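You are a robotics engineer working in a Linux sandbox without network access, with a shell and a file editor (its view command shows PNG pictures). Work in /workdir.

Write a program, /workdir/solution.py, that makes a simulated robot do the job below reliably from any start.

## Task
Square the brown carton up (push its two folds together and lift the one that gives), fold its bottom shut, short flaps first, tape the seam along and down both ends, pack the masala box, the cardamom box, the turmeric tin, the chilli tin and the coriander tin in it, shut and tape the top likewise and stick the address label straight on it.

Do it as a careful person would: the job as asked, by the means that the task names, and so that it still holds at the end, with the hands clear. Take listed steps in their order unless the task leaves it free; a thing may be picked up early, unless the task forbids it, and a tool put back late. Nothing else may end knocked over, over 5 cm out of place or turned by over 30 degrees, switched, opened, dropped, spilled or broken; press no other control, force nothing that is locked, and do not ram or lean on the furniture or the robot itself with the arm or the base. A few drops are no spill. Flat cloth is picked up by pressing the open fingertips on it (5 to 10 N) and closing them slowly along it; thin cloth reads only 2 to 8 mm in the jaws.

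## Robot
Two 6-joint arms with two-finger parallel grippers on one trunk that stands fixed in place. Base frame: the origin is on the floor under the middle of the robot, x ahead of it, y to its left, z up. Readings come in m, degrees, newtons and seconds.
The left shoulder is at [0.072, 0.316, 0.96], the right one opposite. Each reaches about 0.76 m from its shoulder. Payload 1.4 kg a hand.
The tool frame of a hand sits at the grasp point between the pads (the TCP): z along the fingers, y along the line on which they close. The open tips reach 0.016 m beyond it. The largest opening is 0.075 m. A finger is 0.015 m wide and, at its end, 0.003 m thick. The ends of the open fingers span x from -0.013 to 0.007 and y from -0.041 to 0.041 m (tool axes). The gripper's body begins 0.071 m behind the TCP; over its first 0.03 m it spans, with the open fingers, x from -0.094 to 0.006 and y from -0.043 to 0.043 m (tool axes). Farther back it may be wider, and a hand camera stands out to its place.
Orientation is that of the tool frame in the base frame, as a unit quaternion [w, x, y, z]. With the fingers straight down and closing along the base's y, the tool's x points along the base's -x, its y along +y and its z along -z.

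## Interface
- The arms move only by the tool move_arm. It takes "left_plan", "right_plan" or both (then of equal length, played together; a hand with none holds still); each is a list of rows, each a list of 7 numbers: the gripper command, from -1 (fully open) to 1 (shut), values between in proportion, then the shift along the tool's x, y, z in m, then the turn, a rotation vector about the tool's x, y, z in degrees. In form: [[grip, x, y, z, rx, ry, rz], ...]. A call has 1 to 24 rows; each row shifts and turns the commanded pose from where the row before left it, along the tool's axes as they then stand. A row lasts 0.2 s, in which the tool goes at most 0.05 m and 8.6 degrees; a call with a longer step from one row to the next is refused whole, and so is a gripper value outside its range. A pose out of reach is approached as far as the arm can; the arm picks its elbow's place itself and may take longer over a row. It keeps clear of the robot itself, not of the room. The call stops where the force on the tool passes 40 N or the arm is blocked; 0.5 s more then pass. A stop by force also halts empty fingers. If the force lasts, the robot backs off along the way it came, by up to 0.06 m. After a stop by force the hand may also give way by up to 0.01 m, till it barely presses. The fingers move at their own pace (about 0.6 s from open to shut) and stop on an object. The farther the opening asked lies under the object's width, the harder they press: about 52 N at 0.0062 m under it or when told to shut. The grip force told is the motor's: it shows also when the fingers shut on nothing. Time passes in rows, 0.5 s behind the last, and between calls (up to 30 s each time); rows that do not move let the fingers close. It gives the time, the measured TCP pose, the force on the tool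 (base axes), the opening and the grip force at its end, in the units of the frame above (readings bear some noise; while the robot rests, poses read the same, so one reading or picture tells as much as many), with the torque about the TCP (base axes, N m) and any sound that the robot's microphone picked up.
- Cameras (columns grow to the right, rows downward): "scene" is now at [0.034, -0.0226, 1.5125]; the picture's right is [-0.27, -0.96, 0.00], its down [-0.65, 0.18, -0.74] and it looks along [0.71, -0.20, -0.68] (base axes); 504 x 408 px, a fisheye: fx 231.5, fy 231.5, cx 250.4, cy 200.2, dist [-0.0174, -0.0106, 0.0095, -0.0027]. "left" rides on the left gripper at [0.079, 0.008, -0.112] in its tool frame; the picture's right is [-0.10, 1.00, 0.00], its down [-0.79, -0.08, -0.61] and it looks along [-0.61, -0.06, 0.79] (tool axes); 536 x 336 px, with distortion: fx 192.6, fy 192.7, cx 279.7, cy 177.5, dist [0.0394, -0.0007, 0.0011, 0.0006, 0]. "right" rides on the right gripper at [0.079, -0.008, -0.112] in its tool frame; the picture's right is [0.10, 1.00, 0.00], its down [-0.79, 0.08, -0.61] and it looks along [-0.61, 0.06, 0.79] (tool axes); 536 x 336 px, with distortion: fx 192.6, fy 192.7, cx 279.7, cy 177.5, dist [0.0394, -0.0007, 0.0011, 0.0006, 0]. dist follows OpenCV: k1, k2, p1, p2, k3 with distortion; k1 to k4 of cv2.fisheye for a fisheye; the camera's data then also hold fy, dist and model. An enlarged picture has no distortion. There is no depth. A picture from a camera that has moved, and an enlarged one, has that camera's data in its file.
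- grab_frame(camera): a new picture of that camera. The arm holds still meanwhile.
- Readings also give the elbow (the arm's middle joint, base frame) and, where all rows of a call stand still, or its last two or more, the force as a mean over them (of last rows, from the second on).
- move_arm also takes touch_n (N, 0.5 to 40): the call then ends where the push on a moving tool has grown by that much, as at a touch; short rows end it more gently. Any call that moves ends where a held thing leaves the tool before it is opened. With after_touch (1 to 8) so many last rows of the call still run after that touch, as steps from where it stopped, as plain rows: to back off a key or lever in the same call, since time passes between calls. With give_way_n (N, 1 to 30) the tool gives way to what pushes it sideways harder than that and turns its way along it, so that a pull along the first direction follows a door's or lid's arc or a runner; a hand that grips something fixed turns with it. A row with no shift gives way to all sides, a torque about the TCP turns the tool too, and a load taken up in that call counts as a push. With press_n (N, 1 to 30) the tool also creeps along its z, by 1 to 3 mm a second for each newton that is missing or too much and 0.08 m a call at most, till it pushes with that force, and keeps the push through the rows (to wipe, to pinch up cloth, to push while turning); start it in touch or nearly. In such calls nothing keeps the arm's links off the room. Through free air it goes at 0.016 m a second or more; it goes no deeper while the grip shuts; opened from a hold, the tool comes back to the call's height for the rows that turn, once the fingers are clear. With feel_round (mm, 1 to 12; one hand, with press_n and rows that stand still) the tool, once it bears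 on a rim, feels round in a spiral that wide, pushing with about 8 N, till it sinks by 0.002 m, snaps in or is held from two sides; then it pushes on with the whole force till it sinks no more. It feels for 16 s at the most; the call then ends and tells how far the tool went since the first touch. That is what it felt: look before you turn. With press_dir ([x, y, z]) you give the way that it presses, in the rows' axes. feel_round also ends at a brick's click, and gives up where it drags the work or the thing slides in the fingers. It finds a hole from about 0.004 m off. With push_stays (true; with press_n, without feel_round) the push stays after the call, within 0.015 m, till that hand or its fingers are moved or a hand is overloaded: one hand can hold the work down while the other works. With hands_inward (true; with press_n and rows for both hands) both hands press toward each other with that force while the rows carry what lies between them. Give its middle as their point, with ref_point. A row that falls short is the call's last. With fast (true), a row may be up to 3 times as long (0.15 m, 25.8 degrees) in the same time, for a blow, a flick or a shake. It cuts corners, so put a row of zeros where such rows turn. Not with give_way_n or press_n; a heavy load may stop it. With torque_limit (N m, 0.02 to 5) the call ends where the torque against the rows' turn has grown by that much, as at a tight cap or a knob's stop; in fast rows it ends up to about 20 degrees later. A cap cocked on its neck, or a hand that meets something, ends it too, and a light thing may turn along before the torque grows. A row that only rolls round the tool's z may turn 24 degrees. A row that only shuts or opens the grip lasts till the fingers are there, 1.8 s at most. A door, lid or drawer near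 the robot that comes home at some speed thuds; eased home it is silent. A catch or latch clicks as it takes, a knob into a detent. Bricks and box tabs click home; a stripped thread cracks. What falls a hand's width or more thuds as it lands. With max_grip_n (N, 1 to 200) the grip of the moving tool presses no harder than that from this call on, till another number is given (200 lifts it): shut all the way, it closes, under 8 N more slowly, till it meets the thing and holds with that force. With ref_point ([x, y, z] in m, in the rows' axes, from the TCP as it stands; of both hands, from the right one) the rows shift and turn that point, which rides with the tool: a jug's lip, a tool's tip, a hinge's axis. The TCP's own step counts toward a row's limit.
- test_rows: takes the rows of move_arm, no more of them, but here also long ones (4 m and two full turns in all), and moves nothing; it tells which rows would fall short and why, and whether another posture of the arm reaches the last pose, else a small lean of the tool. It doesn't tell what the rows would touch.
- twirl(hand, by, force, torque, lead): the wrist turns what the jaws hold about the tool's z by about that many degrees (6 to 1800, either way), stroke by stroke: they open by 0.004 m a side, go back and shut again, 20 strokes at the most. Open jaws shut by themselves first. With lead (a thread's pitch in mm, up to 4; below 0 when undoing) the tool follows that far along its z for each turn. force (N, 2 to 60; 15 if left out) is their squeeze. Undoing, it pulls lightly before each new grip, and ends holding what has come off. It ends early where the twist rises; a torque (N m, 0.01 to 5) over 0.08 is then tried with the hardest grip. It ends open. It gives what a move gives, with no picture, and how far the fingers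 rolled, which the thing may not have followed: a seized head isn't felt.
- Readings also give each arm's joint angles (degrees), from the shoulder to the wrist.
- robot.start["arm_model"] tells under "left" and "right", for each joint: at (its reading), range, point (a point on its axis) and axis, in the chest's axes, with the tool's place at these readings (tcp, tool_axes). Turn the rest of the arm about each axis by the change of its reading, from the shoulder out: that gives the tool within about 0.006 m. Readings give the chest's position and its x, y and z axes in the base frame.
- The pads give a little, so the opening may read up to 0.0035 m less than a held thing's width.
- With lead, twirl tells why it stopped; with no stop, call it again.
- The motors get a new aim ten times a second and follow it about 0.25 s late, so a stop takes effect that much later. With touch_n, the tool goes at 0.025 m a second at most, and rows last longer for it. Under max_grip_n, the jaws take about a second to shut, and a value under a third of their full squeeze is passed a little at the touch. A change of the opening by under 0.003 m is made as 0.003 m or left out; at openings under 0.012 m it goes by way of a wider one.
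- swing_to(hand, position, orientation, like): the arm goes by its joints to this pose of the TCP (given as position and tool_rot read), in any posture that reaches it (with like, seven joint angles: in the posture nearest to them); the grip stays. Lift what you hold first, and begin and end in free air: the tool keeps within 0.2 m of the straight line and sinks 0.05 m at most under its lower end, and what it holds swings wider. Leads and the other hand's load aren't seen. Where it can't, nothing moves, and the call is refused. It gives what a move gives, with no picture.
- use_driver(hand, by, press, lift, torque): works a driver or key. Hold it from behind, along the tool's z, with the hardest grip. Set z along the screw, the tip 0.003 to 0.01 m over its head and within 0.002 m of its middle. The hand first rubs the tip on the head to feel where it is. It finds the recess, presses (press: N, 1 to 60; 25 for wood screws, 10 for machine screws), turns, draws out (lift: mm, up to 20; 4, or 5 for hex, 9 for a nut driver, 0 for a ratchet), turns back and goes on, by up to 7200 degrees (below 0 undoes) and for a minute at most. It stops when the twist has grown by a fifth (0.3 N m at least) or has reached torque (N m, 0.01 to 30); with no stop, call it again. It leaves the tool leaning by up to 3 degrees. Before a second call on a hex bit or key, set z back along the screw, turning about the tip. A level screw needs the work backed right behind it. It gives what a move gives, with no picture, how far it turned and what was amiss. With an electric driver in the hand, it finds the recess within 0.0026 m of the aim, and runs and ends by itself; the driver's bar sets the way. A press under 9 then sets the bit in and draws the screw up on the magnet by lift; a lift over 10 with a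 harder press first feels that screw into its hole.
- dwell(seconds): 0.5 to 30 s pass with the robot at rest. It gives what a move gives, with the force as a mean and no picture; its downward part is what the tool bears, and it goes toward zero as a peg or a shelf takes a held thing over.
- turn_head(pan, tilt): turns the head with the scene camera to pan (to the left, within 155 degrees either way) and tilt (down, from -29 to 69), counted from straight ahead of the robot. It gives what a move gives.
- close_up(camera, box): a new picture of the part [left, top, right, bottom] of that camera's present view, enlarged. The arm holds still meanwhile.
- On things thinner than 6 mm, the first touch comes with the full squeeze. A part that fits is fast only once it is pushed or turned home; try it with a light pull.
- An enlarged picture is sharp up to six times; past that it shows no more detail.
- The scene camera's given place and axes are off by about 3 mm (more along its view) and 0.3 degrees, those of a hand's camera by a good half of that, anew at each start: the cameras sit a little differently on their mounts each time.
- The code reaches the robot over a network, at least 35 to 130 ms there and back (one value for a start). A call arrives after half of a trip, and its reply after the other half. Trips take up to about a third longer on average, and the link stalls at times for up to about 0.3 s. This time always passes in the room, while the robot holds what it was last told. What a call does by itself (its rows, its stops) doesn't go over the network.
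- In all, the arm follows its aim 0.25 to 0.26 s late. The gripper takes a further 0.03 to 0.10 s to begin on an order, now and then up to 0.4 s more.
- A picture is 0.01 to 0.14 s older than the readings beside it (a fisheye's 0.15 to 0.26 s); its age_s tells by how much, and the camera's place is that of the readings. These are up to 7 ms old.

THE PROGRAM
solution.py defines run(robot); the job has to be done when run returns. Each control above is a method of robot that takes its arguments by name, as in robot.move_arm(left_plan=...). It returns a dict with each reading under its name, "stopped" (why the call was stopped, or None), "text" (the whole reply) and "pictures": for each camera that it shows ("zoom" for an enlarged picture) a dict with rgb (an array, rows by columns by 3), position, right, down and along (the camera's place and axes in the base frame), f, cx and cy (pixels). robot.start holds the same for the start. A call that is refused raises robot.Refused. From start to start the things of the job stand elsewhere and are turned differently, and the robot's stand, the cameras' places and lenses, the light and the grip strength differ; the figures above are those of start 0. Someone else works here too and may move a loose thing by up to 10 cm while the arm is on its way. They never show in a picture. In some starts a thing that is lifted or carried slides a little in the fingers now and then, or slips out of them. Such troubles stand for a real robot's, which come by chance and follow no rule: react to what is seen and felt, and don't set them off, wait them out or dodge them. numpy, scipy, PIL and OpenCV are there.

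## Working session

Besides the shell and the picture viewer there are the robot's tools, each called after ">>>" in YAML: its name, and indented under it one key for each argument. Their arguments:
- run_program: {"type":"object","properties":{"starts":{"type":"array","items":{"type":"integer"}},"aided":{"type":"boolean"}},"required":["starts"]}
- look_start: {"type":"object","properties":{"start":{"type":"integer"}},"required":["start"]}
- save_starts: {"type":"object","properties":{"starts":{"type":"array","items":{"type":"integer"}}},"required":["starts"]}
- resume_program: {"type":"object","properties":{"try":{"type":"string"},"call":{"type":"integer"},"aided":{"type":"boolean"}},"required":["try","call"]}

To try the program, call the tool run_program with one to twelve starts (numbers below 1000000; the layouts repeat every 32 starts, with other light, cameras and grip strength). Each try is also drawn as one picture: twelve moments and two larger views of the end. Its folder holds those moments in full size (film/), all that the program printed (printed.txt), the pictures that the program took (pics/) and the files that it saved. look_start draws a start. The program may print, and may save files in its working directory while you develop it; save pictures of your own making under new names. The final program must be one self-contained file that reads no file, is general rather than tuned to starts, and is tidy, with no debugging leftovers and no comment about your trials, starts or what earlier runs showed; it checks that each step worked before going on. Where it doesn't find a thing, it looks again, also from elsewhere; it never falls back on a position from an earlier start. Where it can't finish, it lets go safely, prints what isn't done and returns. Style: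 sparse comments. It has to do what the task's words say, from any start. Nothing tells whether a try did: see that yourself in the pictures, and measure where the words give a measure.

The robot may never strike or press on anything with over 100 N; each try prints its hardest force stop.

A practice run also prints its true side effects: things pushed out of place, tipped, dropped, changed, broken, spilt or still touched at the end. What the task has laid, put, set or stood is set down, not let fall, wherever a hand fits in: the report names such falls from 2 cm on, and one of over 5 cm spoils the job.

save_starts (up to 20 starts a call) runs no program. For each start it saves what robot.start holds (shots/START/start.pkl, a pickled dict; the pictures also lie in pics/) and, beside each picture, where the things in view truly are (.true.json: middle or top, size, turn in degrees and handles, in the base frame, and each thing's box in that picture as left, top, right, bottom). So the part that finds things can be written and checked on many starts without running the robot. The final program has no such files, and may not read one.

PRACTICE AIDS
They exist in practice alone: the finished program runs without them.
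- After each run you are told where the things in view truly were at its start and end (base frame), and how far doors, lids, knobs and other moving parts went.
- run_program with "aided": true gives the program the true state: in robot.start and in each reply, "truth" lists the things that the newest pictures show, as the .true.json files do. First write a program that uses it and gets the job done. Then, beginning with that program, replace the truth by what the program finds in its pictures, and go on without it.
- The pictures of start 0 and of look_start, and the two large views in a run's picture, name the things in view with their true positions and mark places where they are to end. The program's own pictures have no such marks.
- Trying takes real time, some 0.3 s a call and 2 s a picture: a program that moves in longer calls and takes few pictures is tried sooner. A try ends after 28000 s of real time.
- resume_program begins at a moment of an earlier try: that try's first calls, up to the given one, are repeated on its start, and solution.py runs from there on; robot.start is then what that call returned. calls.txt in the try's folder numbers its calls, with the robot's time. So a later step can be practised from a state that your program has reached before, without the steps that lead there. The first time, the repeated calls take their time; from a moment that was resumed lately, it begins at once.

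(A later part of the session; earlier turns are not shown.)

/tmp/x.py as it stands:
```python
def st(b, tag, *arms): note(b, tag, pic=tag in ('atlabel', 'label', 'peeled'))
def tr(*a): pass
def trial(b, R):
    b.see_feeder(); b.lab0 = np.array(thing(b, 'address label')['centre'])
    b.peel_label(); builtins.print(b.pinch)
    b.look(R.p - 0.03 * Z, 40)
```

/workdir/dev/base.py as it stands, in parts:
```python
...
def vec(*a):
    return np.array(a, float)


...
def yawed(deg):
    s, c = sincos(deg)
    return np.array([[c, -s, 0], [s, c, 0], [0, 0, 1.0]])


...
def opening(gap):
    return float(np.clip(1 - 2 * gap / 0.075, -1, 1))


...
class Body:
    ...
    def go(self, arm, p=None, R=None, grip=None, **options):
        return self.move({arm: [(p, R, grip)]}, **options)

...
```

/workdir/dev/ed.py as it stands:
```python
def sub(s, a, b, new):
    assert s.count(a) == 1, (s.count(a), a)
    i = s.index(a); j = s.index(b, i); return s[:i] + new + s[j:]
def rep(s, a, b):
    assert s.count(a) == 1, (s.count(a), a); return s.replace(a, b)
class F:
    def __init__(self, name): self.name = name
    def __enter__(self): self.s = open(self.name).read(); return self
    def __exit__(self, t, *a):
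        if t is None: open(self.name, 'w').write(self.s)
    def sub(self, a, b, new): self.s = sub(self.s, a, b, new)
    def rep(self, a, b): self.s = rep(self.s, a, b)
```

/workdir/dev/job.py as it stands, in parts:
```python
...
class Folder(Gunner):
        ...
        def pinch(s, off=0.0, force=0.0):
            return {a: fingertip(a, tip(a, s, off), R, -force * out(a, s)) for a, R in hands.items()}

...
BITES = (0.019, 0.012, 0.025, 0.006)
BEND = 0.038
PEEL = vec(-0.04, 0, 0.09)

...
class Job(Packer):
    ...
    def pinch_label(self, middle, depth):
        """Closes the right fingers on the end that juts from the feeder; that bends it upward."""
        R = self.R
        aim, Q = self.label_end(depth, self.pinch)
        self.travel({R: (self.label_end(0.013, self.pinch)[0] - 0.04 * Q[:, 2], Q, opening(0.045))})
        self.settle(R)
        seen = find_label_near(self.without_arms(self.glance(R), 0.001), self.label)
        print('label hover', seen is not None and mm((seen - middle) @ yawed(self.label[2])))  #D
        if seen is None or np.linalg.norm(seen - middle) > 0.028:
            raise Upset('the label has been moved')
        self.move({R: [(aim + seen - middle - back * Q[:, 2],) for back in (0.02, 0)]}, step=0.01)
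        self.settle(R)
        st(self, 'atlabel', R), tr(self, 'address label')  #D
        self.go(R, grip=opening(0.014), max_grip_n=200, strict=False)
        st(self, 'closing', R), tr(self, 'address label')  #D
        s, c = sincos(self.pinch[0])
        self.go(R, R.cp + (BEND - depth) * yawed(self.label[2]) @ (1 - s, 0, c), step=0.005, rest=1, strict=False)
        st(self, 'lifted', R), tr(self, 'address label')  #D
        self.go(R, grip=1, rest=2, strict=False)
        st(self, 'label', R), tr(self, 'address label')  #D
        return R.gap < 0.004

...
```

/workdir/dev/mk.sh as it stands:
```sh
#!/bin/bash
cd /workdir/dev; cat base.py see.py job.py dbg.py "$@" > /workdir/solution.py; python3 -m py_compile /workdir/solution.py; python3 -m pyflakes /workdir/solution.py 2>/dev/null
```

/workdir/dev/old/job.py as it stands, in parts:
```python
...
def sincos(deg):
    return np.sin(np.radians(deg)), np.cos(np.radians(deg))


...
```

>>> run_program:
  starts: [413,469,446,416,640,645,651,642]
  aided: true

```text
start 413: the program ran to its end; ended at 83 s after 45 calls; force stops 0; side effects: spice label is still touched; picture: runs/166_start413/film.png
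truly, at the start (base frame, m): brown carton middle [0.298, 0.12, 0.742], turned -76.0 degrees; masala box middle [0.3, 0.31, 0.758], turned 92.0 degrees; brown carton inside top [0.255, 0.109, 0.818], turned -76.0 degrees; cardamom box middle [0.491, 0.519, 0.758], turned 115.0 degrees; turmeric tin middle [0.254, 0.464, 0.76], turned -127.0 degrees; chilli tin middle [0.347, 0.406, 0.76], turned 68.0 degrees; coriander tin middle [0.534, 0.29, 0.76], turned -107.0 degrees; brown carton back bottom flap middle [0.249, -0.047, 0.751], turned to 0.0 degrees (shut 90.0, open 0.0); brown carton back wall middle [0.335, -0.025, 0.751], turned to 178.0 degrees (shut 90.0, open 0.0); brown carton front bottom flap middle [0.212, 0.098, 0.742], turned to 0.0 degrees (shut 90.0, open 0.0); brown carton left bottom flap middle [0.207, 0.133, 0.748], turned to 0.0 degrees (shut 90.0, open 0.0); brown carton left wall middle [0.289, 0.154, 0.748], turned to 2.0 degrees (shut 90.0, open 0.0); brown carton back top flap middle [0.421, -0.003, 0.751], turned to 0.0 degrees (shut 90.0, open 0.0); brown carton front top flap middle [0.384, 0.142, 0.742], turned to 0.0 degrees (shut 90.0, open 0.0); brown carton left top flap middle [0.372, 0.175, 0.748], turned to 0.0 degrees (shut 90.0, open 0.0); red tape gun middle [0.388, -0.231, 0.769], turned 2.0 degrees
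truly, at the end (base frame, m): masala box middle [0.3, 0.31, 0.758], turned 92.0 degrees; brown carton inside top [0.255, 0.109, 0.818], turned -76.0 degrees; cardamom box middle [0.491, 0.519, 0.758], turned 115.0 degrees; turmeric tin middle [0.254, 0.464, 0.76], turned -127.0 degrees; chilli tin middle [0.347, 0.406, 0.76], turned 68.0 degrees; coriander tin middle [0.534, 0.29, 0.76], turned -107.0 degrees; address label middle [0.242, -0.381, 0.887], turned -107.0 degrees; label feeder middle [0.315, -0.403, 0.777], turned -110.0 degrees; red tape gun middle [0.388, -0.231, 0.769], turned 2.0 degrees; brown carton back bottom flap middle [0.249, -0.047, 0.751], turned to 0.0 degrees (shut 90.0, open 0.0); brown carton back wall middle [0.335, -0.025, 0.751], turned to 178.0 degrees (shut 90.0, open 0.0)
truly, parts that move: brown carton back bottom flap turns from 90 (shut) to 0 (open) degrees: 0 at the start, 0 to 0 on the way, 0 at the end; brown carton back wall turns from 90 (shut) to 0 (open) degrees: 178 at the start, 178 to 178 on the way, 178 at the end; brown carton front bottom flap turns from 90 (shut) to 0 (open) degrees: 0 at the start, 0 to 0 on the way, 0 at the end; brown carton left bottom flap turns from 90 (shut) to 0 (open) degrees: 0 at the start, 0 to 0 on the way, 0 at the end; brown carton left wall turns from 90 (shut) to 0 (open) degrees: 2 at the start, 2 to 2 on the way, 2 at the end; brown carton back top flap turns from 90 (shut) to 0 (open) degrees: 0 at the start, 0 to 0 on the way, 0 at the end; brown carton front top flap turns from 90 (shut) to 0 (open) degrees: 0 at the start, 0 to 0 on the way, 0 at the end; brown carton left top flap turns from 90 (shut) to 0 (open) degrees: 0 at the start, 0 to 0 on the way, 0 at the end
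atlabel tip 18,-3,1 F -1,0,-2 g45.0 lab 0,0,0/0 
closing tip 17,-8,7 F -2,2,2 g12.7 lab 4,0,9/0  the held thing left the tool;
lifted tip 27,-7,23 F -1,1,-3 g12.4 lab 9,0,15/0 
label tip 26,-8,22 F 0,3,-1 g0.3 lab 12,0,17/1 
peeled tip -10,-6,112 F 1,-1,-2 g0.3 lab -49,-2,72/66 
(30, 30, -1)

start 469: the program ran to its end; ended at 81 s after 46 calls; force stops 1, the hardest at 40 N; side effects: spice label is still touched; picture: runs/166_start469/film.png
truly, at the start (base frame, m): brown carton middle [0.375, 0.081, 0.742], turned -13.0 degrees; masala box middle [0.499, 0.587, 0.758], turned 155.0 degrees; brown carton inside top [0.365, 0.037, 0.818], turned -13.0 degrees; cardamom box middle [0.339, 0.391, 0.758], turned 91.0 degrees; turmeric tin middle [0.5, 0.338, 0.76], turned -35.0 degrees; chilli tin middle [0.597, 0.399, 0.76], turned -106.0 degrees; coriander tin middle [0.247, 0.606, 0.76], turned -8.0 degrees; address label middle [0.324, -0.373, 0.815], turned -89.0 degrees; brown carton left bottom flap middle [0.321, 0.006, 0.748], turned to 0.0 degrees (shut 90.0, open 0.0); brown carton left wall middle [0.34, 0.089, 0.748], turned to 2.0 degrees (shut 90.0, open 0.0); brown carton front bottom flap middle [0.355, -0.006, 0.742], turned to 0.0 degrees (shut 90.0, open 0.0); brown carton left top flap middle [0.36, 0.172, 0.748], turned to 0.0 degrees (shut 90.0, open 0.0); brown carton front top flap middle [0.395, 0.167, 0.742], turned to 0.0 degrees (shut 90.0, open 0.0); brown carton back bottom flap middle [0.501, -0.039, 0.751], turned to 0.0 degrees (shut 90.0, open 0.0); red tape gun middle [0.388, -0.181, 0.769], turned 2.0 degrees; brown carton back wall middle [0.521, 0.047, 0.751], turned to 178.0 degrees (shut 90.0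, open 0.0)
truly, at the end (base frame, m): masala box middle [0.499, 0.587, 0.758], turned 155.0 degrees; brown carton inside top [0.365, 0.037, 0.818], turned -13.0 degrees; cardamom box middle [0.339, 0.391, 0.758], turned 91.0 degrees; turmeric tin middle [0.5, 0.338, 0.76], turned -35.0 degrees; chilli tin middle [0.597, 0.399, 0.76], turned -106.0 degrees; coriander tin middle [0.247, 0.606, 0.76], turned -8.0 degrees; address label middle [0.27, -0.376, 0.883], turned -90.0 degrees; label feeder middle [0.35, -0.372, 0.777], turned -89.0 degrees; red tape gun middle [0.388, -0.181, 0.769], turned 2.0 degrees; brown carton front bottom flap middle [0.355, -0.006, 0.742], turned to 0.0 degrees (shut 90.0, open 0.0); brown carton left bottom flap middle [0.321, 0.006, 0.748], turned to 0.0 degrees (shut 90.0, open 0.0)
truly, parts that move: brown carton left bottom flap turns from 90 (shut) to 0 (open) degrees: 0 at the start, 0 to 0 on the way, 0 at the end; brown carton left wall turns from 90 (shut) to 0 (open) degrees: 2 at the start, 2 to 2 on the way, 2 at the end; brown carton front bottom flap turns from 90 (shut) to 0 (open) degrees: 0 at the start, 0 to 0 on the way, 0 at the end; brown carton left top flap turns from 90 (shut) to 0 (open) degrees: 0 at the start, 0 to 0 on the way, 0 at the end; brown carton front top flap turns from 90 (shut) to 0 (open) degrees: 0 at the start, 0 to 0 on the way, 0 at the end; brown carton back bottom flap turns from 90 (shut) to 0 (open) degrees: 0 at the start, 0 to 0 on the way, 0 at the end; brown carton back wall turns from 90 (shut) to 0 (open) degrees: 178 at the start, 178 to 178 on the way, 178 at the end; brown carton back top flap turns from 90 (shut) to 0 (open) degrees: 0 at the start, 0 to 0 on the way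, 0 at the end
atlabel tip 18,1,-4 F 1,-2,0 g44.9 lab 0,0,0/0 
closing tip 17,4,-3 F -1,-2,1 g15.5 lab 2,0,8/0  the force on the tool passed 
lifted tip 24,4,10 F -1,-1,-1 g13.9 lab 5,0,15/0  the held thing left the tool;
label tip 27,3,13 F -1,-1,2 g0.3 lab 10,0,17/0 
peeled tip -11,0,101 F 1,0,-1 g0.3 lab -54,-4,68/67 
(30, 0, 1)

start 446: the program ran to its end; ended at 71 s after 43 calls; force stops 0; side effects: spice label is still touched; picture: runs/166_start446/film.png
truly, at the start (base frame, m): brown carton middle [0.389, 0.026, 0.742], turned -97.0 degrees; masala box middle [0.334, 0.298, 0.758], turned 66.0 degrees; brown carton inside top [0.345, 0.032, 0.818], turned -97.0 degrees; cardamom box middle [0.471, 0.217, 0.758], turned -150.0 degrees; turmeric tin middle [0.208, 0.276, 0.76], turned 87.0 degrees; chilli tin middle [0.461, 0.321, 0.76], turned -12.0 degrees; coriander tin middle [0.597, 0.047, 0.76], turned 166.0 degrees; address label middle [0.24, -0.48, 0.815], turned -97.0 degrees; brown carton back bottom flap middle [0.282, -0.111, 0.751], turned to 0.0 degrees (shut 90.0, open 0.0); brown carton back wall middle [0.37, -0.123, 0.751], turned to 178.0 degrees (shut 90.0, open 0.0); brown carton front bottom flap middle [0.301, 0.037, 0.742], turned to 0.0 degrees (shut 90.0, open 0.0); brown carton left bottom flap middle [0.309, 0.072, 0.748], turned to 0.0 degrees (shut 90.0, open 0.0); brown carton left wall middle [0.393, 0.061, 0.748], turned to 2.0 degrees (shut 90.0, open 0.0); brown carton back top flap middle [0.458, -0.134, 0.751], turned to 0.0 degrees (shut 90.0, open 0.0); brown carton left top flap middle [0.478, 0.05, 0.748], turned to 0.0 degrees (shut 90.0, open 0.0); brown carton front top flap middle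 [0.477, 0.015, 0.742], turned to 0.0 degrees (shut 90.0, open 0.0)
truly, at the end (base frame, m): masala box middle [0.334, 0.298, 0.758], turned 66.0 degrees; brown carton inside top [0.345, 0.032, 0.818], turned -97.0 degrees; cardamom box middle [0.471, 0.217, 0.758], turned -150.0 degrees; turmeric tin middle [0.208, 0.276, 0.76], turned 87.0 degrees; chilli tin middle [0.461, 0.321, 0.76], turned -12.0 degrees; coriander tin middle [0.597, 0.047, 0.76], turned 166.0 degrees; address label middle [0.196, -0.477, 0.886], turned -98.0 degrees; label feeder middle [0.265, -0.483, 0.777], turned -97.0 degrees; red tape gun middle [0.388, -0.331, 0.769], turned 2.0 degrees; brown carton back bottom flap middle [0.282, -0.111, 0.751], turned to 0.0 degrees (shut 90.0, open 0.0)
truly, parts that move: brown carton back bottom flap turns from 90 (shut) to 0 (open) degrees: 0 at the start, 0 to 0 on the way, 0 at the end; brown carton back wall turns from 90 (shut) to 0 (open) degrees: 178 at the start, 178 to 178 on the way, 178 at the end; brown carton front bottom flap turns from 90 (shut) to 0 (open) degrees: 0 at the start, 0 to 0 on the way, 0 at the end; brown carton left bottom flap turns from 90 (shut) to 0 (open) degrees: 0 at the start, 0 to 0 on the way, 0 at the end; brown carton left wall turns from 90 (shut) to 0 (open) degrees: 2 at the start, 2 to 2 on the way, 2 at the end; brown carton back top flap turns from 90 (shut) to 0 (open) degrees: 0 at the start, 0 to 0 on the way, 0 at the end; brown carton left top flap turns from 90 (shut) to 0 (open) degrees: 0 at the start, 0 to 0 on the way, 0 at the end; brown carton front top flap turns from 90 (shut) to 0 (open) degrees: 0 at the start, 0 to 0 on the way, 0 at the end
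atlabel tip 14,3,4 F -1,2,2 g45.0 lab 0,0,0/0 
closing tip 9,3,0 F -4,1,1 g14.3 lab 0,0,1/0 
lifted tip 12,4,10 F -6,-2,-2 g14.3 lab 0,0,7/0 
label tip 20,5,20 F -4,0,4 g0.3 lab 8,1,14/0 
peeled tip -17,1,108 F 0,-1,-2 g0.3 lab -44,-3,70/54 
(45, 15, 1)

start 416: the program ran to its end; ended at 70 s after 42 calls; force stops 1, the hardest at 54 N; side effects: spice label is still touched; picture: runs/166_start416/film.png
truly, at the start (base frame, m): masala box middle [0.46, 0.426, 0.758], turned 59.0 degrees; brown carton inside top [0.485, 0.128, 0.818], turned -104.0 degrees; cardamom box middle [0.586, 0.473, 0.758], turned -104.0 degrees; turmeric tin middle [0.677, 0.32, 0.76], turned 44.0 degrees; chilli tin middle [0.341, 0.356, 0.76], turned -115.0 degrees; coriander tin middle [0.684, 0.105, 0.76], turned -145.0 degrees; address label middle [0.406, -0.443, 0.815], turned -112.0 degrees; label feeder middle [0.43, -0.453, 0.777], turned -112.0 degrees; brown carton left bottom flap middle [0.455, 0.172, 0.748], turned to 0.0 degrees (shut 90.0, open 0.0); brown carton front bottom flap middle [0.442, 0.139, 0.742], turned to 0.0 degrees (shut 90.0, open 0.0); red tape gun middle [0.538, -0.281, 0.769], turned 2.0 degrees; brown carton left wall middle [0.537, 0.152, 0.748], turned to 2.0 degrees (shut 90.0, open 0.0); brown carton back bottom flap middle [0.406, -0.007, 0.751], turned to 0.0 degrees (shut 90.0, open 0.0); brown carton right bottom flap middle [0.401, -0.042, 0.744], turned to -0.0 degrees (shut 90.0, open 0.0); brown carton back wall middle [0.492, -0.028, 0.751], turned to 178.0 degrees (shut 90.0, open 0.0); brown carton left top flap middle [0.619, 0.131, 0.748], turned to 0.0 degrees (shut 90.0, open 0.0)
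truly, at the end (base frame, m): masala box middle [0.46, 0.426, 0.758], turned 59.0 degrees; brown carton inside top [0.485, 0.128, 0.818], turned -104.0 degrees; cardamom box middle [0.586, 0.473, 0.758], turned -104.0 degrees; turmeric tin middle [0.677, 0.32, 0.76], turned 44.0 degrees; chilli tin middle [0.341, 0.356, 0.76], turned -115.0 degrees; coriander tin middle [0.684, 0.105, 0.76], turned -145.0 degrees; address label middle [0.36, -0.426, 0.882], turned -112.0 degrees; label feeder middle [0.43, -0.453, 0.777], turned -112.0 degrees; red tape gun middle [0.538, -0.281, 0.769], turned 2.0 degrees
truly, parts that move: brown carton left bottom flap turns from 90 (shut) to 0 (open) degrees: 0 at the start, 0 to 0 on the way, 0 at the end; brown carton front bottom flap turns from 90 (shut) to 0 (open) degrees: 0 at the start, 0 to 0 on the way, 0 at the end; brown carton left wall turns from 90 (shut) to 0 (open) degrees: 2 at the start, 2 to 2 on the way, 2 at the end; brown carton back bottom flap turns from 90 (shut) to 0 (open) degrees: 0 at the start, 0 to 0 on the way, 0 at the end; brown carton right bottom flap turns from 90 (shut) to 0 (open) degrees: -0 at the start, -0 to -0 on the way, -0 at the end; brown carton back wall turns from 90 (shut) to 0 (open) degrees: 178 at the start, 178 to 178 on the way, 178 at the end; brown carton left top flap turns from 90 (shut) to 0 (open) degrees: 0 at the start, 0 to 0 on the way, 0 at the end; brown carton right wall turns from 90 (shut) to 0 (open) degrees: 2 at the start, 2 to 2 on the way, 2 at the end
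atlabel tip 19,-1,0 F -2,0,0 g45.1 lab 0,0,0/0 
closing tip 13,-1,-6 F -2,-1,0 g14.3 lab 0,0,1/0 
lifted tip 16,0,5 F -6,-2,-2 g14.3 lab 1,0,6/0 
label tip 24,-3,14 F -9,-2,2 g0.3 lab 11,0,14/1  the force on the tool passed 
peeled tip -15,-3,102 F 0,1,-3 g0.3 lab -47,-2,68/55 
(45, 0, 1)

start 640: the program ran to its end; ended at 74 s after 43 calls; force stops 0; side effects: spice label is still touched; picture: runs/166_start640/film.png
truly, at the start (base frame, m): masala box middle [0.46, 0.426, 0.758], turned 59.0 degrees; brown carton inside top [0.485, 0.128, 0.818], turned -104.0 degrees; cardamom box middle [0.586, 0.473, 0.758], turned -104.0 degrees; turmeric tin middle [0.677, 0.32, 0.76], turned 44.0 degrees; chilli tin middle [0.341, 0.356, 0.76], turned -115.0 degrees; coriander tin middle [0.684, 0.105, 0.76], turned -145.0 degrees; address label middle [0.406, -0.443, 0.815], turned -112.0 degrees; brown carton back bottom flap middle [0.406, -0.007, 0.751], turned to 0.0 degrees (shut 90.0, open 0.0); brown carton back wall middle [0.492, -0.028, 0.751], turned to 178.0 degrees (shut 90.0, open 0.0); brown carton left bottom flap middle [0.455, 0.172, 0.748], turned to 0.0 degrees (shut 90.0, open 0.0); brown carton front bottom flap middle [0.442, 0.139, 0.742], turned to 0.0 degrees (shut 90.0, open 0.0); brown carton left wall middle [0.537, 0.152, 0.748], turned to 2.0 degrees (shut 90.0, open 0.0); brown carton back top flap middle [0.579, -0.049, 0.751], turned to 0.0 degrees (shut 90.0, open 0.0); red tape gun middle [0.538, -0.281, 0.769], turned 2.0 degrees; brown carton left top flap middle [0.619, 0.131, 0.748], turned to 0.0 degrees (shut 90.0, open 0.0); brown carton front top flap middle [0.615, 0.096, 0.742], turned to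 0.0 degrees (shut 90.0, open 0.0)
truly, at the end (base frame, m): masala box middle [0.46, 0.426, 0.758], turned 59.0 degrees; brown carton inside top [0.485, 0.128, 0.818], turned -104.0 degrees; cardamom box middle [0.586, 0.473, 0.758], turned -104.0 degrees; turmeric tin middle [0.677, 0.32, 0.76], turned 44.0 degrees; chilli tin middle [0.341, 0.356, 0.76], turned -115.0 degrees; coriander tin middle [0.684, 0.105, 0.76], turned -145.0 degrees; address label middle [0.363, -0.427, 0.89], turned -113.0 degrees; label feeder middle [0.43, -0.453, 0.777], turned -112.0 degrees; red tape gun middle [0.538, -0.281, 0.769], turned 2.0 degrees
truly, parts that move: brown carton back bottom flap turns from 90 (shut) to 0 (open) degrees: 0 at the start, 0 to 0 on the way, 0 at the end; brown carton back wall turns from 90 (shut) to 0 (open) degrees: 178 at the start, 178 to 178 on the way, 178 at the end; brown carton left bottom flap turns from 90 (shut) to 0 (open) degrees: 0 at the start, 0 to 0 on the way, 0 at the end; brown carton front bottom flap turns from 90 (shut) to 0 (open) degrees: 0 at the start, 0 to 0 on the way, 0 at the end; brown carton left wall turns from 90 (shut) to 0 (open) degrees: 2 at the start, 2 to 2 on the way, 2 at the end; brown carton back top flap turns from 90 (shut) to 0 (open) degrees: 0 at the start, 0 to 0 on the way, 0 at the end; brown carton left top flap turns from 90 (shut) to 0 (open) degrees: 0 at the start, 0 to 0 on the way, 0 at the end; brown carton front top flap turns from 90 (shut) to 0 (open) degrees: 0 at the start, 0 to 0 on the way, 0 at the end
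atlabel tip 19,-1,-2 F -1,-1,1 g45.0 lab 0,0,0/0 
closing tip 19,-1,-2 F 0,-1,-2 g14.0 lab 1,0,5/0 
lifted tip 28,-3,14 F 0,-1,-3 g14.0 lab 4,0,13/0 
label tip 25,-2,11 F -3,-1,-1 g0.3 lab 5,0,14/0 
peeled tip -8,-6,107 F 0,1,-2 g0.3 lab -45,-2,77/54 
(45, 0, 1)

start 645: the program ran to its end; ended at 74 s after 44 calls; force stops 0; side effects: spice label is still touched; picture: runs/166_start645/film.png
truly, at the start (base frame, m): brown carton middle [0.434, 0.035, 0.742], turned -76.0 degrees; masala box middle [0.543, 0.263, 0.758], turned 146.0 degrees; brown carton inside top [0.391, 0.025, 0.818], turned -76.0 degrees; cardamom box middle [0.637, 0.371, 0.758], turned -158.0 degrees; turmeric tin middle [0.398, 0.257, 0.76], turned 32.0 degrees; chilli tin middle [0.363, 0.367, 0.76], turned 143.0 degrees; coriander tin middle [0.716, 0.237, 0.76], turned -154.0 degrees; address label middle [0.404, -0.446, 0.815], turned -85.0 degrees; brown carton front bottom flap middle [0.348, 0.015, 0.742], turned to 0.0 degrees (shut 90.0, open 0.0); brown carton back bottom flap middle [0.383, -0.131, 0.751], turned to 0.0 degrees (shut 90.0, open 0.0); brown carton left bottom flap middle [0.344, 0.05, 0.748], turned to 0.0 degrees (shut 90.0, open 0.0); brown carton back wall middle [0.469, -0.11, 0.751], turned to 178.0 degrees (shut 90.0, open 0.0); brown carton left wall middle [0.426, 0.07, 0.748], turned to 2.0 degrees (shut 90.0, open 0.0); brown carton front top flap middle [0.521, 0.056, 0.742], turned to 0.0 degrees (shut 90.0, open 0.0); brown carton left top flap middle [0.509, 0.089, 0.748], turned to 0.0 degrees (shut 90.0, open 0.0); brown carton back top flap middle [0.556, -0.09, 0.751], turned to 0.0 degrees (shut 90.0, open 0.0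)
truly, at the end (base frame, m): brown carton middle [0.434, 0.035, 0.742], turned -76.0 degrees; masala box middle [0.543, 0.263, 0.758], turned 146.0 degrees; brown carton inside top [0.391, 0.025, 0.818], turned -76.0 degrees; cardamom box middle [0.637, 0.371, 0.758], turned -158.0 degrees; turmeric tin middle [0.398, 0.257, 0.76], turned 32.0 degrees; chilli tin middle [0.363, 0.367, 0.76], turned 143.0 degrees; coriander tin middle [0.716, 0.237, 0.76], turned -154.0 degrees; address label middle [0.355, -0.455, 0.881], turned -87.0 degrees; label feeder middle [0.43, -0.444, 0.777], turned -85.0 degrees; red tape gun middle [0.488, -0.281, 0.769], turned 2.0 degrees; brown carton back bottom flap middle [0.383, -0.131, 0.751], turned to 0.0 degrees (shut 90.0, open 0.0); brown carton back wall middle [0.469, -0.11, 0.751], turned to 178.0 degrees (shut 90.0, open 0.0)
truly, parts that move: brown carton front bottom flap turns from 90 (shut) to 0 (open) degrees: 0 at the start, 0 to 0 on the way, 0 at the end; brown carton back bottom flap turns from 90 (shut) to 0 (open) degrees: 0 at the start, 0 to 0 on the way, 0 at the end; brown carton left bottom flap turns from 90 (shut) to 0 (open) degrees: 0 at the start, 0 to 0 on the way, 0 at the end; brown carton back wall turns from 90 (shut) to 0 (open) degrees: 178 at the start, 178 to 178 on the way, 178 at the end; brown carton left wall turns from 90 (shut) to 0 (open) degrees: 2 at the start, 2 to 2 on the way, 2 at the end; brown carton front top flap turns from 90 (shut) to 0 (open) degrees: 0 at the start, 0 to 0 on the way, 0 at the end; brown carton left top flap turns from 90 (shut) to 0 (open) degrees: 0 at the start, 0 to 0 on the way, 0 at the end; brown carton back top flap turns from 90 (shut)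 to 0 (open) degrees: 0 at the start, 0 to 0 on the way, 0 at the end
atlabel tip 14,0,-2 F 0,-2,-1 g45.0 lab 0,0,0/0 
closing tip 11,0,-4 F -1,0,-1 g14.2 lab 0,0,1/0 
lifted tip 14,1,6 F -5,-1,-2 g14.2 lab 1,0,6/0 
label tip 21,0,14 F -3,0,3 g0.2 lab 7,-1,13/0 
peeled tip -17,-6,101 F 0,0,-3 g0.2 lab -49,-6,67/54 
(45, 0, 1)

start 651: the program ran to its end; ended at 73 s after 42 calls; force stops 0; side effects: spice label is still touched; picture: runs/166_start651/film.png
truly, at the start (base frame, m): brown carton middle [0.432, 0.021, 0.742], turned -87.0 degrees; masala box middle [0.469, 0.297, 0.758], turned 10.0 degrees; brown carton inside top [0.387, 0.019, 0.818], turned -87.0 degrees; cardamom box middle [0.601, 0.085, 0.758], turned 123.0 degrees; turmeric tin middle [0.305, 0.284, 0.76], turned 89.0 degrees; chilli tin middle [0.316, 0.401, 0.76], turned -156.0 degrees; coriander tin middle [0.417, 0.202, 0.76], turned -26.0 degrees; address label middle [0.452, -0.529, 0.815], turned -67.0 degrees; red tape gun middle [0.439, -0.331, 0.769], turned 2.0 degrees; label feeder middle [0.476, -0.519, 0.777], turned -67.0 degrees; brown carton left bottom flap middle [0.345, 0.052, 0.748], turned to 0.0 degrees (shut 90.0, open 0.0); brown carton left wall middle [0.43, 0.056, 0.748], turned to 2.0 degrees (shut 90.0, open 0.0); brown carton left top flap middle [0.515, 0.061, 0.748], turned to 0.0 degrees (shut 90.0, open 0.0); brown carton front bottom flap middle [0.343, 0.017, 0.742], turned to 0.0 degrees (shut 90.0, open 0.0); brown carton right bottom flap middle [0.356, -0.168, 0.744], turned to -0.0 degrees (shut 90.0, open 0.0); brown carton front top flap middle [0.52, 0.026, 0.742], turned to 0.0 degrees (shut 90.0, open 0.0)
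truly, at the end (base frame, m): masala box middle [0.469, 0.297, 0.758], turned 10.0 degrees; brown carton inside top [0.387, 0.019, 0.818], turned -87.0 degrees; cardamom box middle [0.601, 0.085, 0.758], turned 123.0 degrees; turmeric tin middle [0.305, 0.284, 0.76], turned 89.0 degrees; chilli tin middle [0.316, 0.401, 0.76], turned -156.0 degrees; coriander tin middle [0.417, 0.202, 0.76], turned -26.0 degrees; address label middle [0.406, -0.551, 0.882], turned -69.0 degrees; label feeder middle [0.476, -0.519, 0.777], turned -67.0 degrees; red tape gun middle [0.439, -0.331, 0.769], turned 2.0 degrees
truly, parts that move: brown carton left bottom flap turns from 90 (shut) to 0 (open) degrees: 0 at the start, 0 to 0 on the way, 0 at the end; brown carton left wall turns from 90 (shut) to 0 (open) degrees: 2 at the start, 2 to 2 on the way, 2 at the end; brown carton left top flap turns from 90 (shut) to 0 (open) degrees: 0 at the start, 0 to 0 on the way, 0 at the end; brown carton front bottom flap turns from 90 (shut) to 0 (open) degrees: 0 at the start, 0 to 0 on the way, 0 at the end; brown carton right bottom flap turns from 90 (shut) to 0 (open) degrees: -0 at the start, -0 to -0 on the way, -0 at the end; brown carton front top flap turns from 90 (shut) to 0 (open) degrees: 0 at the start, 0 to 0 on the way, 0 at the end; brown carton back bottom flap turns from 90 (shut) to 0 (open) degrees: 0 at the start, 0 to 0 on the way, 0 at the end; brown carton right wall turns from 90 (shut) to 0 (open) degrees: 2 at the start, 2 to 2 on the way, 2 at the end
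atlabel tip 20,-2,-6 F 0,1,1 g45.1 lab 0,0,0/0 
closing tip 18,-1,-4 F -4,1,4 g15.4 lab 0,0,2/0 
lifted tip 19,-2,0 F -1,0,0 g14.0 lab 0,0,5/0  the held thing left the tool;
label tip 24,-2,10 F -2,-1,6 g0.3 lab 6,-1,13/0 
peeled tip -16,-5,99 F 1,-1,-2 g0.3 lab -51,-3,66/55 
(45, 0, 1)

start 642: the program ran to its end; ended at 83 s after 45 calls; force stops 1, the hardest at 52 N; side effects: spice label is still touched; picture: runs/166_start642/film.png
truly, at the start (base frame, m): masala box middle [0.378, 0.426, 0.758], turned -6.0 degrees; brown carton inside top [0.456, 0.168, 0.818], turned -120.0 degrees; cardamom box middle [0.659, 0.379, 0.758], turned -106.0 degrees; turmeric tin middle [0.619, 0.585, 0.76], turned 94.0 degrees; chilli tin middle [0.512, 0.554, 0.76], turned -97.0 degrees; coriander tin middle [0.548, 0.383, 0.76], turned 50.0 degrees; address label middle [0.397, -0.371, 0.815], turned -89.0 degrees; label feeder middle [0.423, -0.37, 0.777], turned -89.0 degrees; red tape gun middle [0.488, -0.181, 0.769], turned 2.0 degrees; brown carton right top flap middle [0.477, -0.057, 0.744], turned to -0.0 degrees (shut 90.0, open 0.0); brown carton right wall middle [0.403, -0.016, 0.744], turned to 2.0 degrees (shut 90.0, open 0.0); brown carton back top flap middle [0.498, -0.029, 0.751], turned to 0.0 degrees (shut 90.0, open 0.0); brown carton right bottom flap middle [0.33, 0.027, 0.744], turned to -0.0 degrees (shut 90.0, open 0.0); brown carton back wall middle [0.421, 0.015, 0.751], turned to 178.0 degrees (shut 90.0, open 0.0)
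truly, at the end (base frame, m): masala box middle [0.378, 0.426, 0.758], turned -6.0 degrees; brown carton inside top [0.456, 0.168, 0.818], turned -120.0 degrees; cardamom box middle [0.659, 0.379, 0.758], turned -106.0 degrees; turmeric tin middle [0.619, 0.585, 0.76], turned 94.0 degrees; chilli tin middle [0.512, 0.554, 0.76], turned -97.0 degrees; coriander tin middle [0.548, 0.383, 0.76], turned 50.0 degrees; address label middle [0.343, -0.372, 0.88], turned -90.0 degrees; label feeder middle [0.423, -0.37, 0.777], turned -89.0 degrees; red tape gun middle [0.488, -0.181, 0.769], turned 2.0 degrees; brown carton back top flap middle [0.498, -0.029, 0.751], turned to 0.0 degrees (shut 90.0, open 0.0); brown carton back wall middle [0.421, 0.015, 0.751], turned to 178.0 degrees (shut 90.0, open 0.0)
truly, parts that move: brown carton right top flap turns from 90 (shut) to 0 (open) degrees: -0 at the start, -0 to -0 on the way, -0 at the end; brown carton right wall turns from 90 (shut) to 0 (open) degrees: 2 at the start, 2 to 2 on the way, 2 at the end; brown carton back top flap turns from 90 (shut) to 0 (open) degrees: 0 at the start, 0 to 0 on the way, 0 at the end; brown carton right bottom flap turns from 90 (shut) to 0 (open) degrees: -0 at the start, -0 to -0 on the way, -0 at the end; brown carton back wall turns from 90 (shut) to 0 (open) degrees: 178 at the start, 178 to 178 on the way, 178 at the end; brown carton back bottom flap turns from 90 (shut) to 0 (open) degrees: 0 at the start, 0 to 0 on the way, 0 at the end; brown carton front bottom flap turns from 90 (shut) to 0 (open) degrees: 0 at the start, 0 to 0 on the way, 0 at the end; brown carton left bottom flap turns from 90 (shut) to 0 (open) degrees: 0 at the start, 0 to 0 on the way, 0 at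 the end
atlabel tip 15,2,-1 F -1,-1,-3 g45.0 lab 0,0,0/0 
closing tip 14,2,-3 F -1,0,-1 g14.0 lab 0,0,3/0 
lifted tip 16,2,5 F -6,-3,-2 g14.3 lab 1,0,6/0 
label tip 21,1,14 F -11,-3,3 g0.2 lab 8,-1,13/0  the force on the tool passed 
peeled tip -19,-2,99 F 1,0,-2 g0.2 lab -53,-1,65/56 
(45, 0, 1)
```

```bash
cd /workdir/dev; python3 - <<'EOF'
from ed import *
with F('job.py') as f:
    f.rep("""        s, c = sincos(self.pinch[0])
        self.go(R, R.cp + (BEND - depth) * yawed(self.label[2]) @ (1 - s, 0, c), step=0.005, rest=1, strict=False)
""", """        self.go(R, aim + seen - middle + yawed(self.label[2]) @ BEND, step=0.005, rest=1, strict=False)
""")
    f.rep("BEND = 0.038\n", "BEND = vec(0.006, 0, 0.018)\n")
    f.rep("self.go(R, grip=opening(0.014), max_grip_n=200, strict=False)", "self.go(R, grip=opening(0.018), max_grip_n=200, strict=False)")
EOF
./mk.sh e9.py /tmp/x.py; cat > /workdir/pr <<'EOF'
#!/bin/bash
for d in /workdir/runs/$1_start*; do echo "== $(basename $d)"; cat $d/printed.txt; done
EOF
chmod +x /workdir/pr
```

```text
(no output)
```

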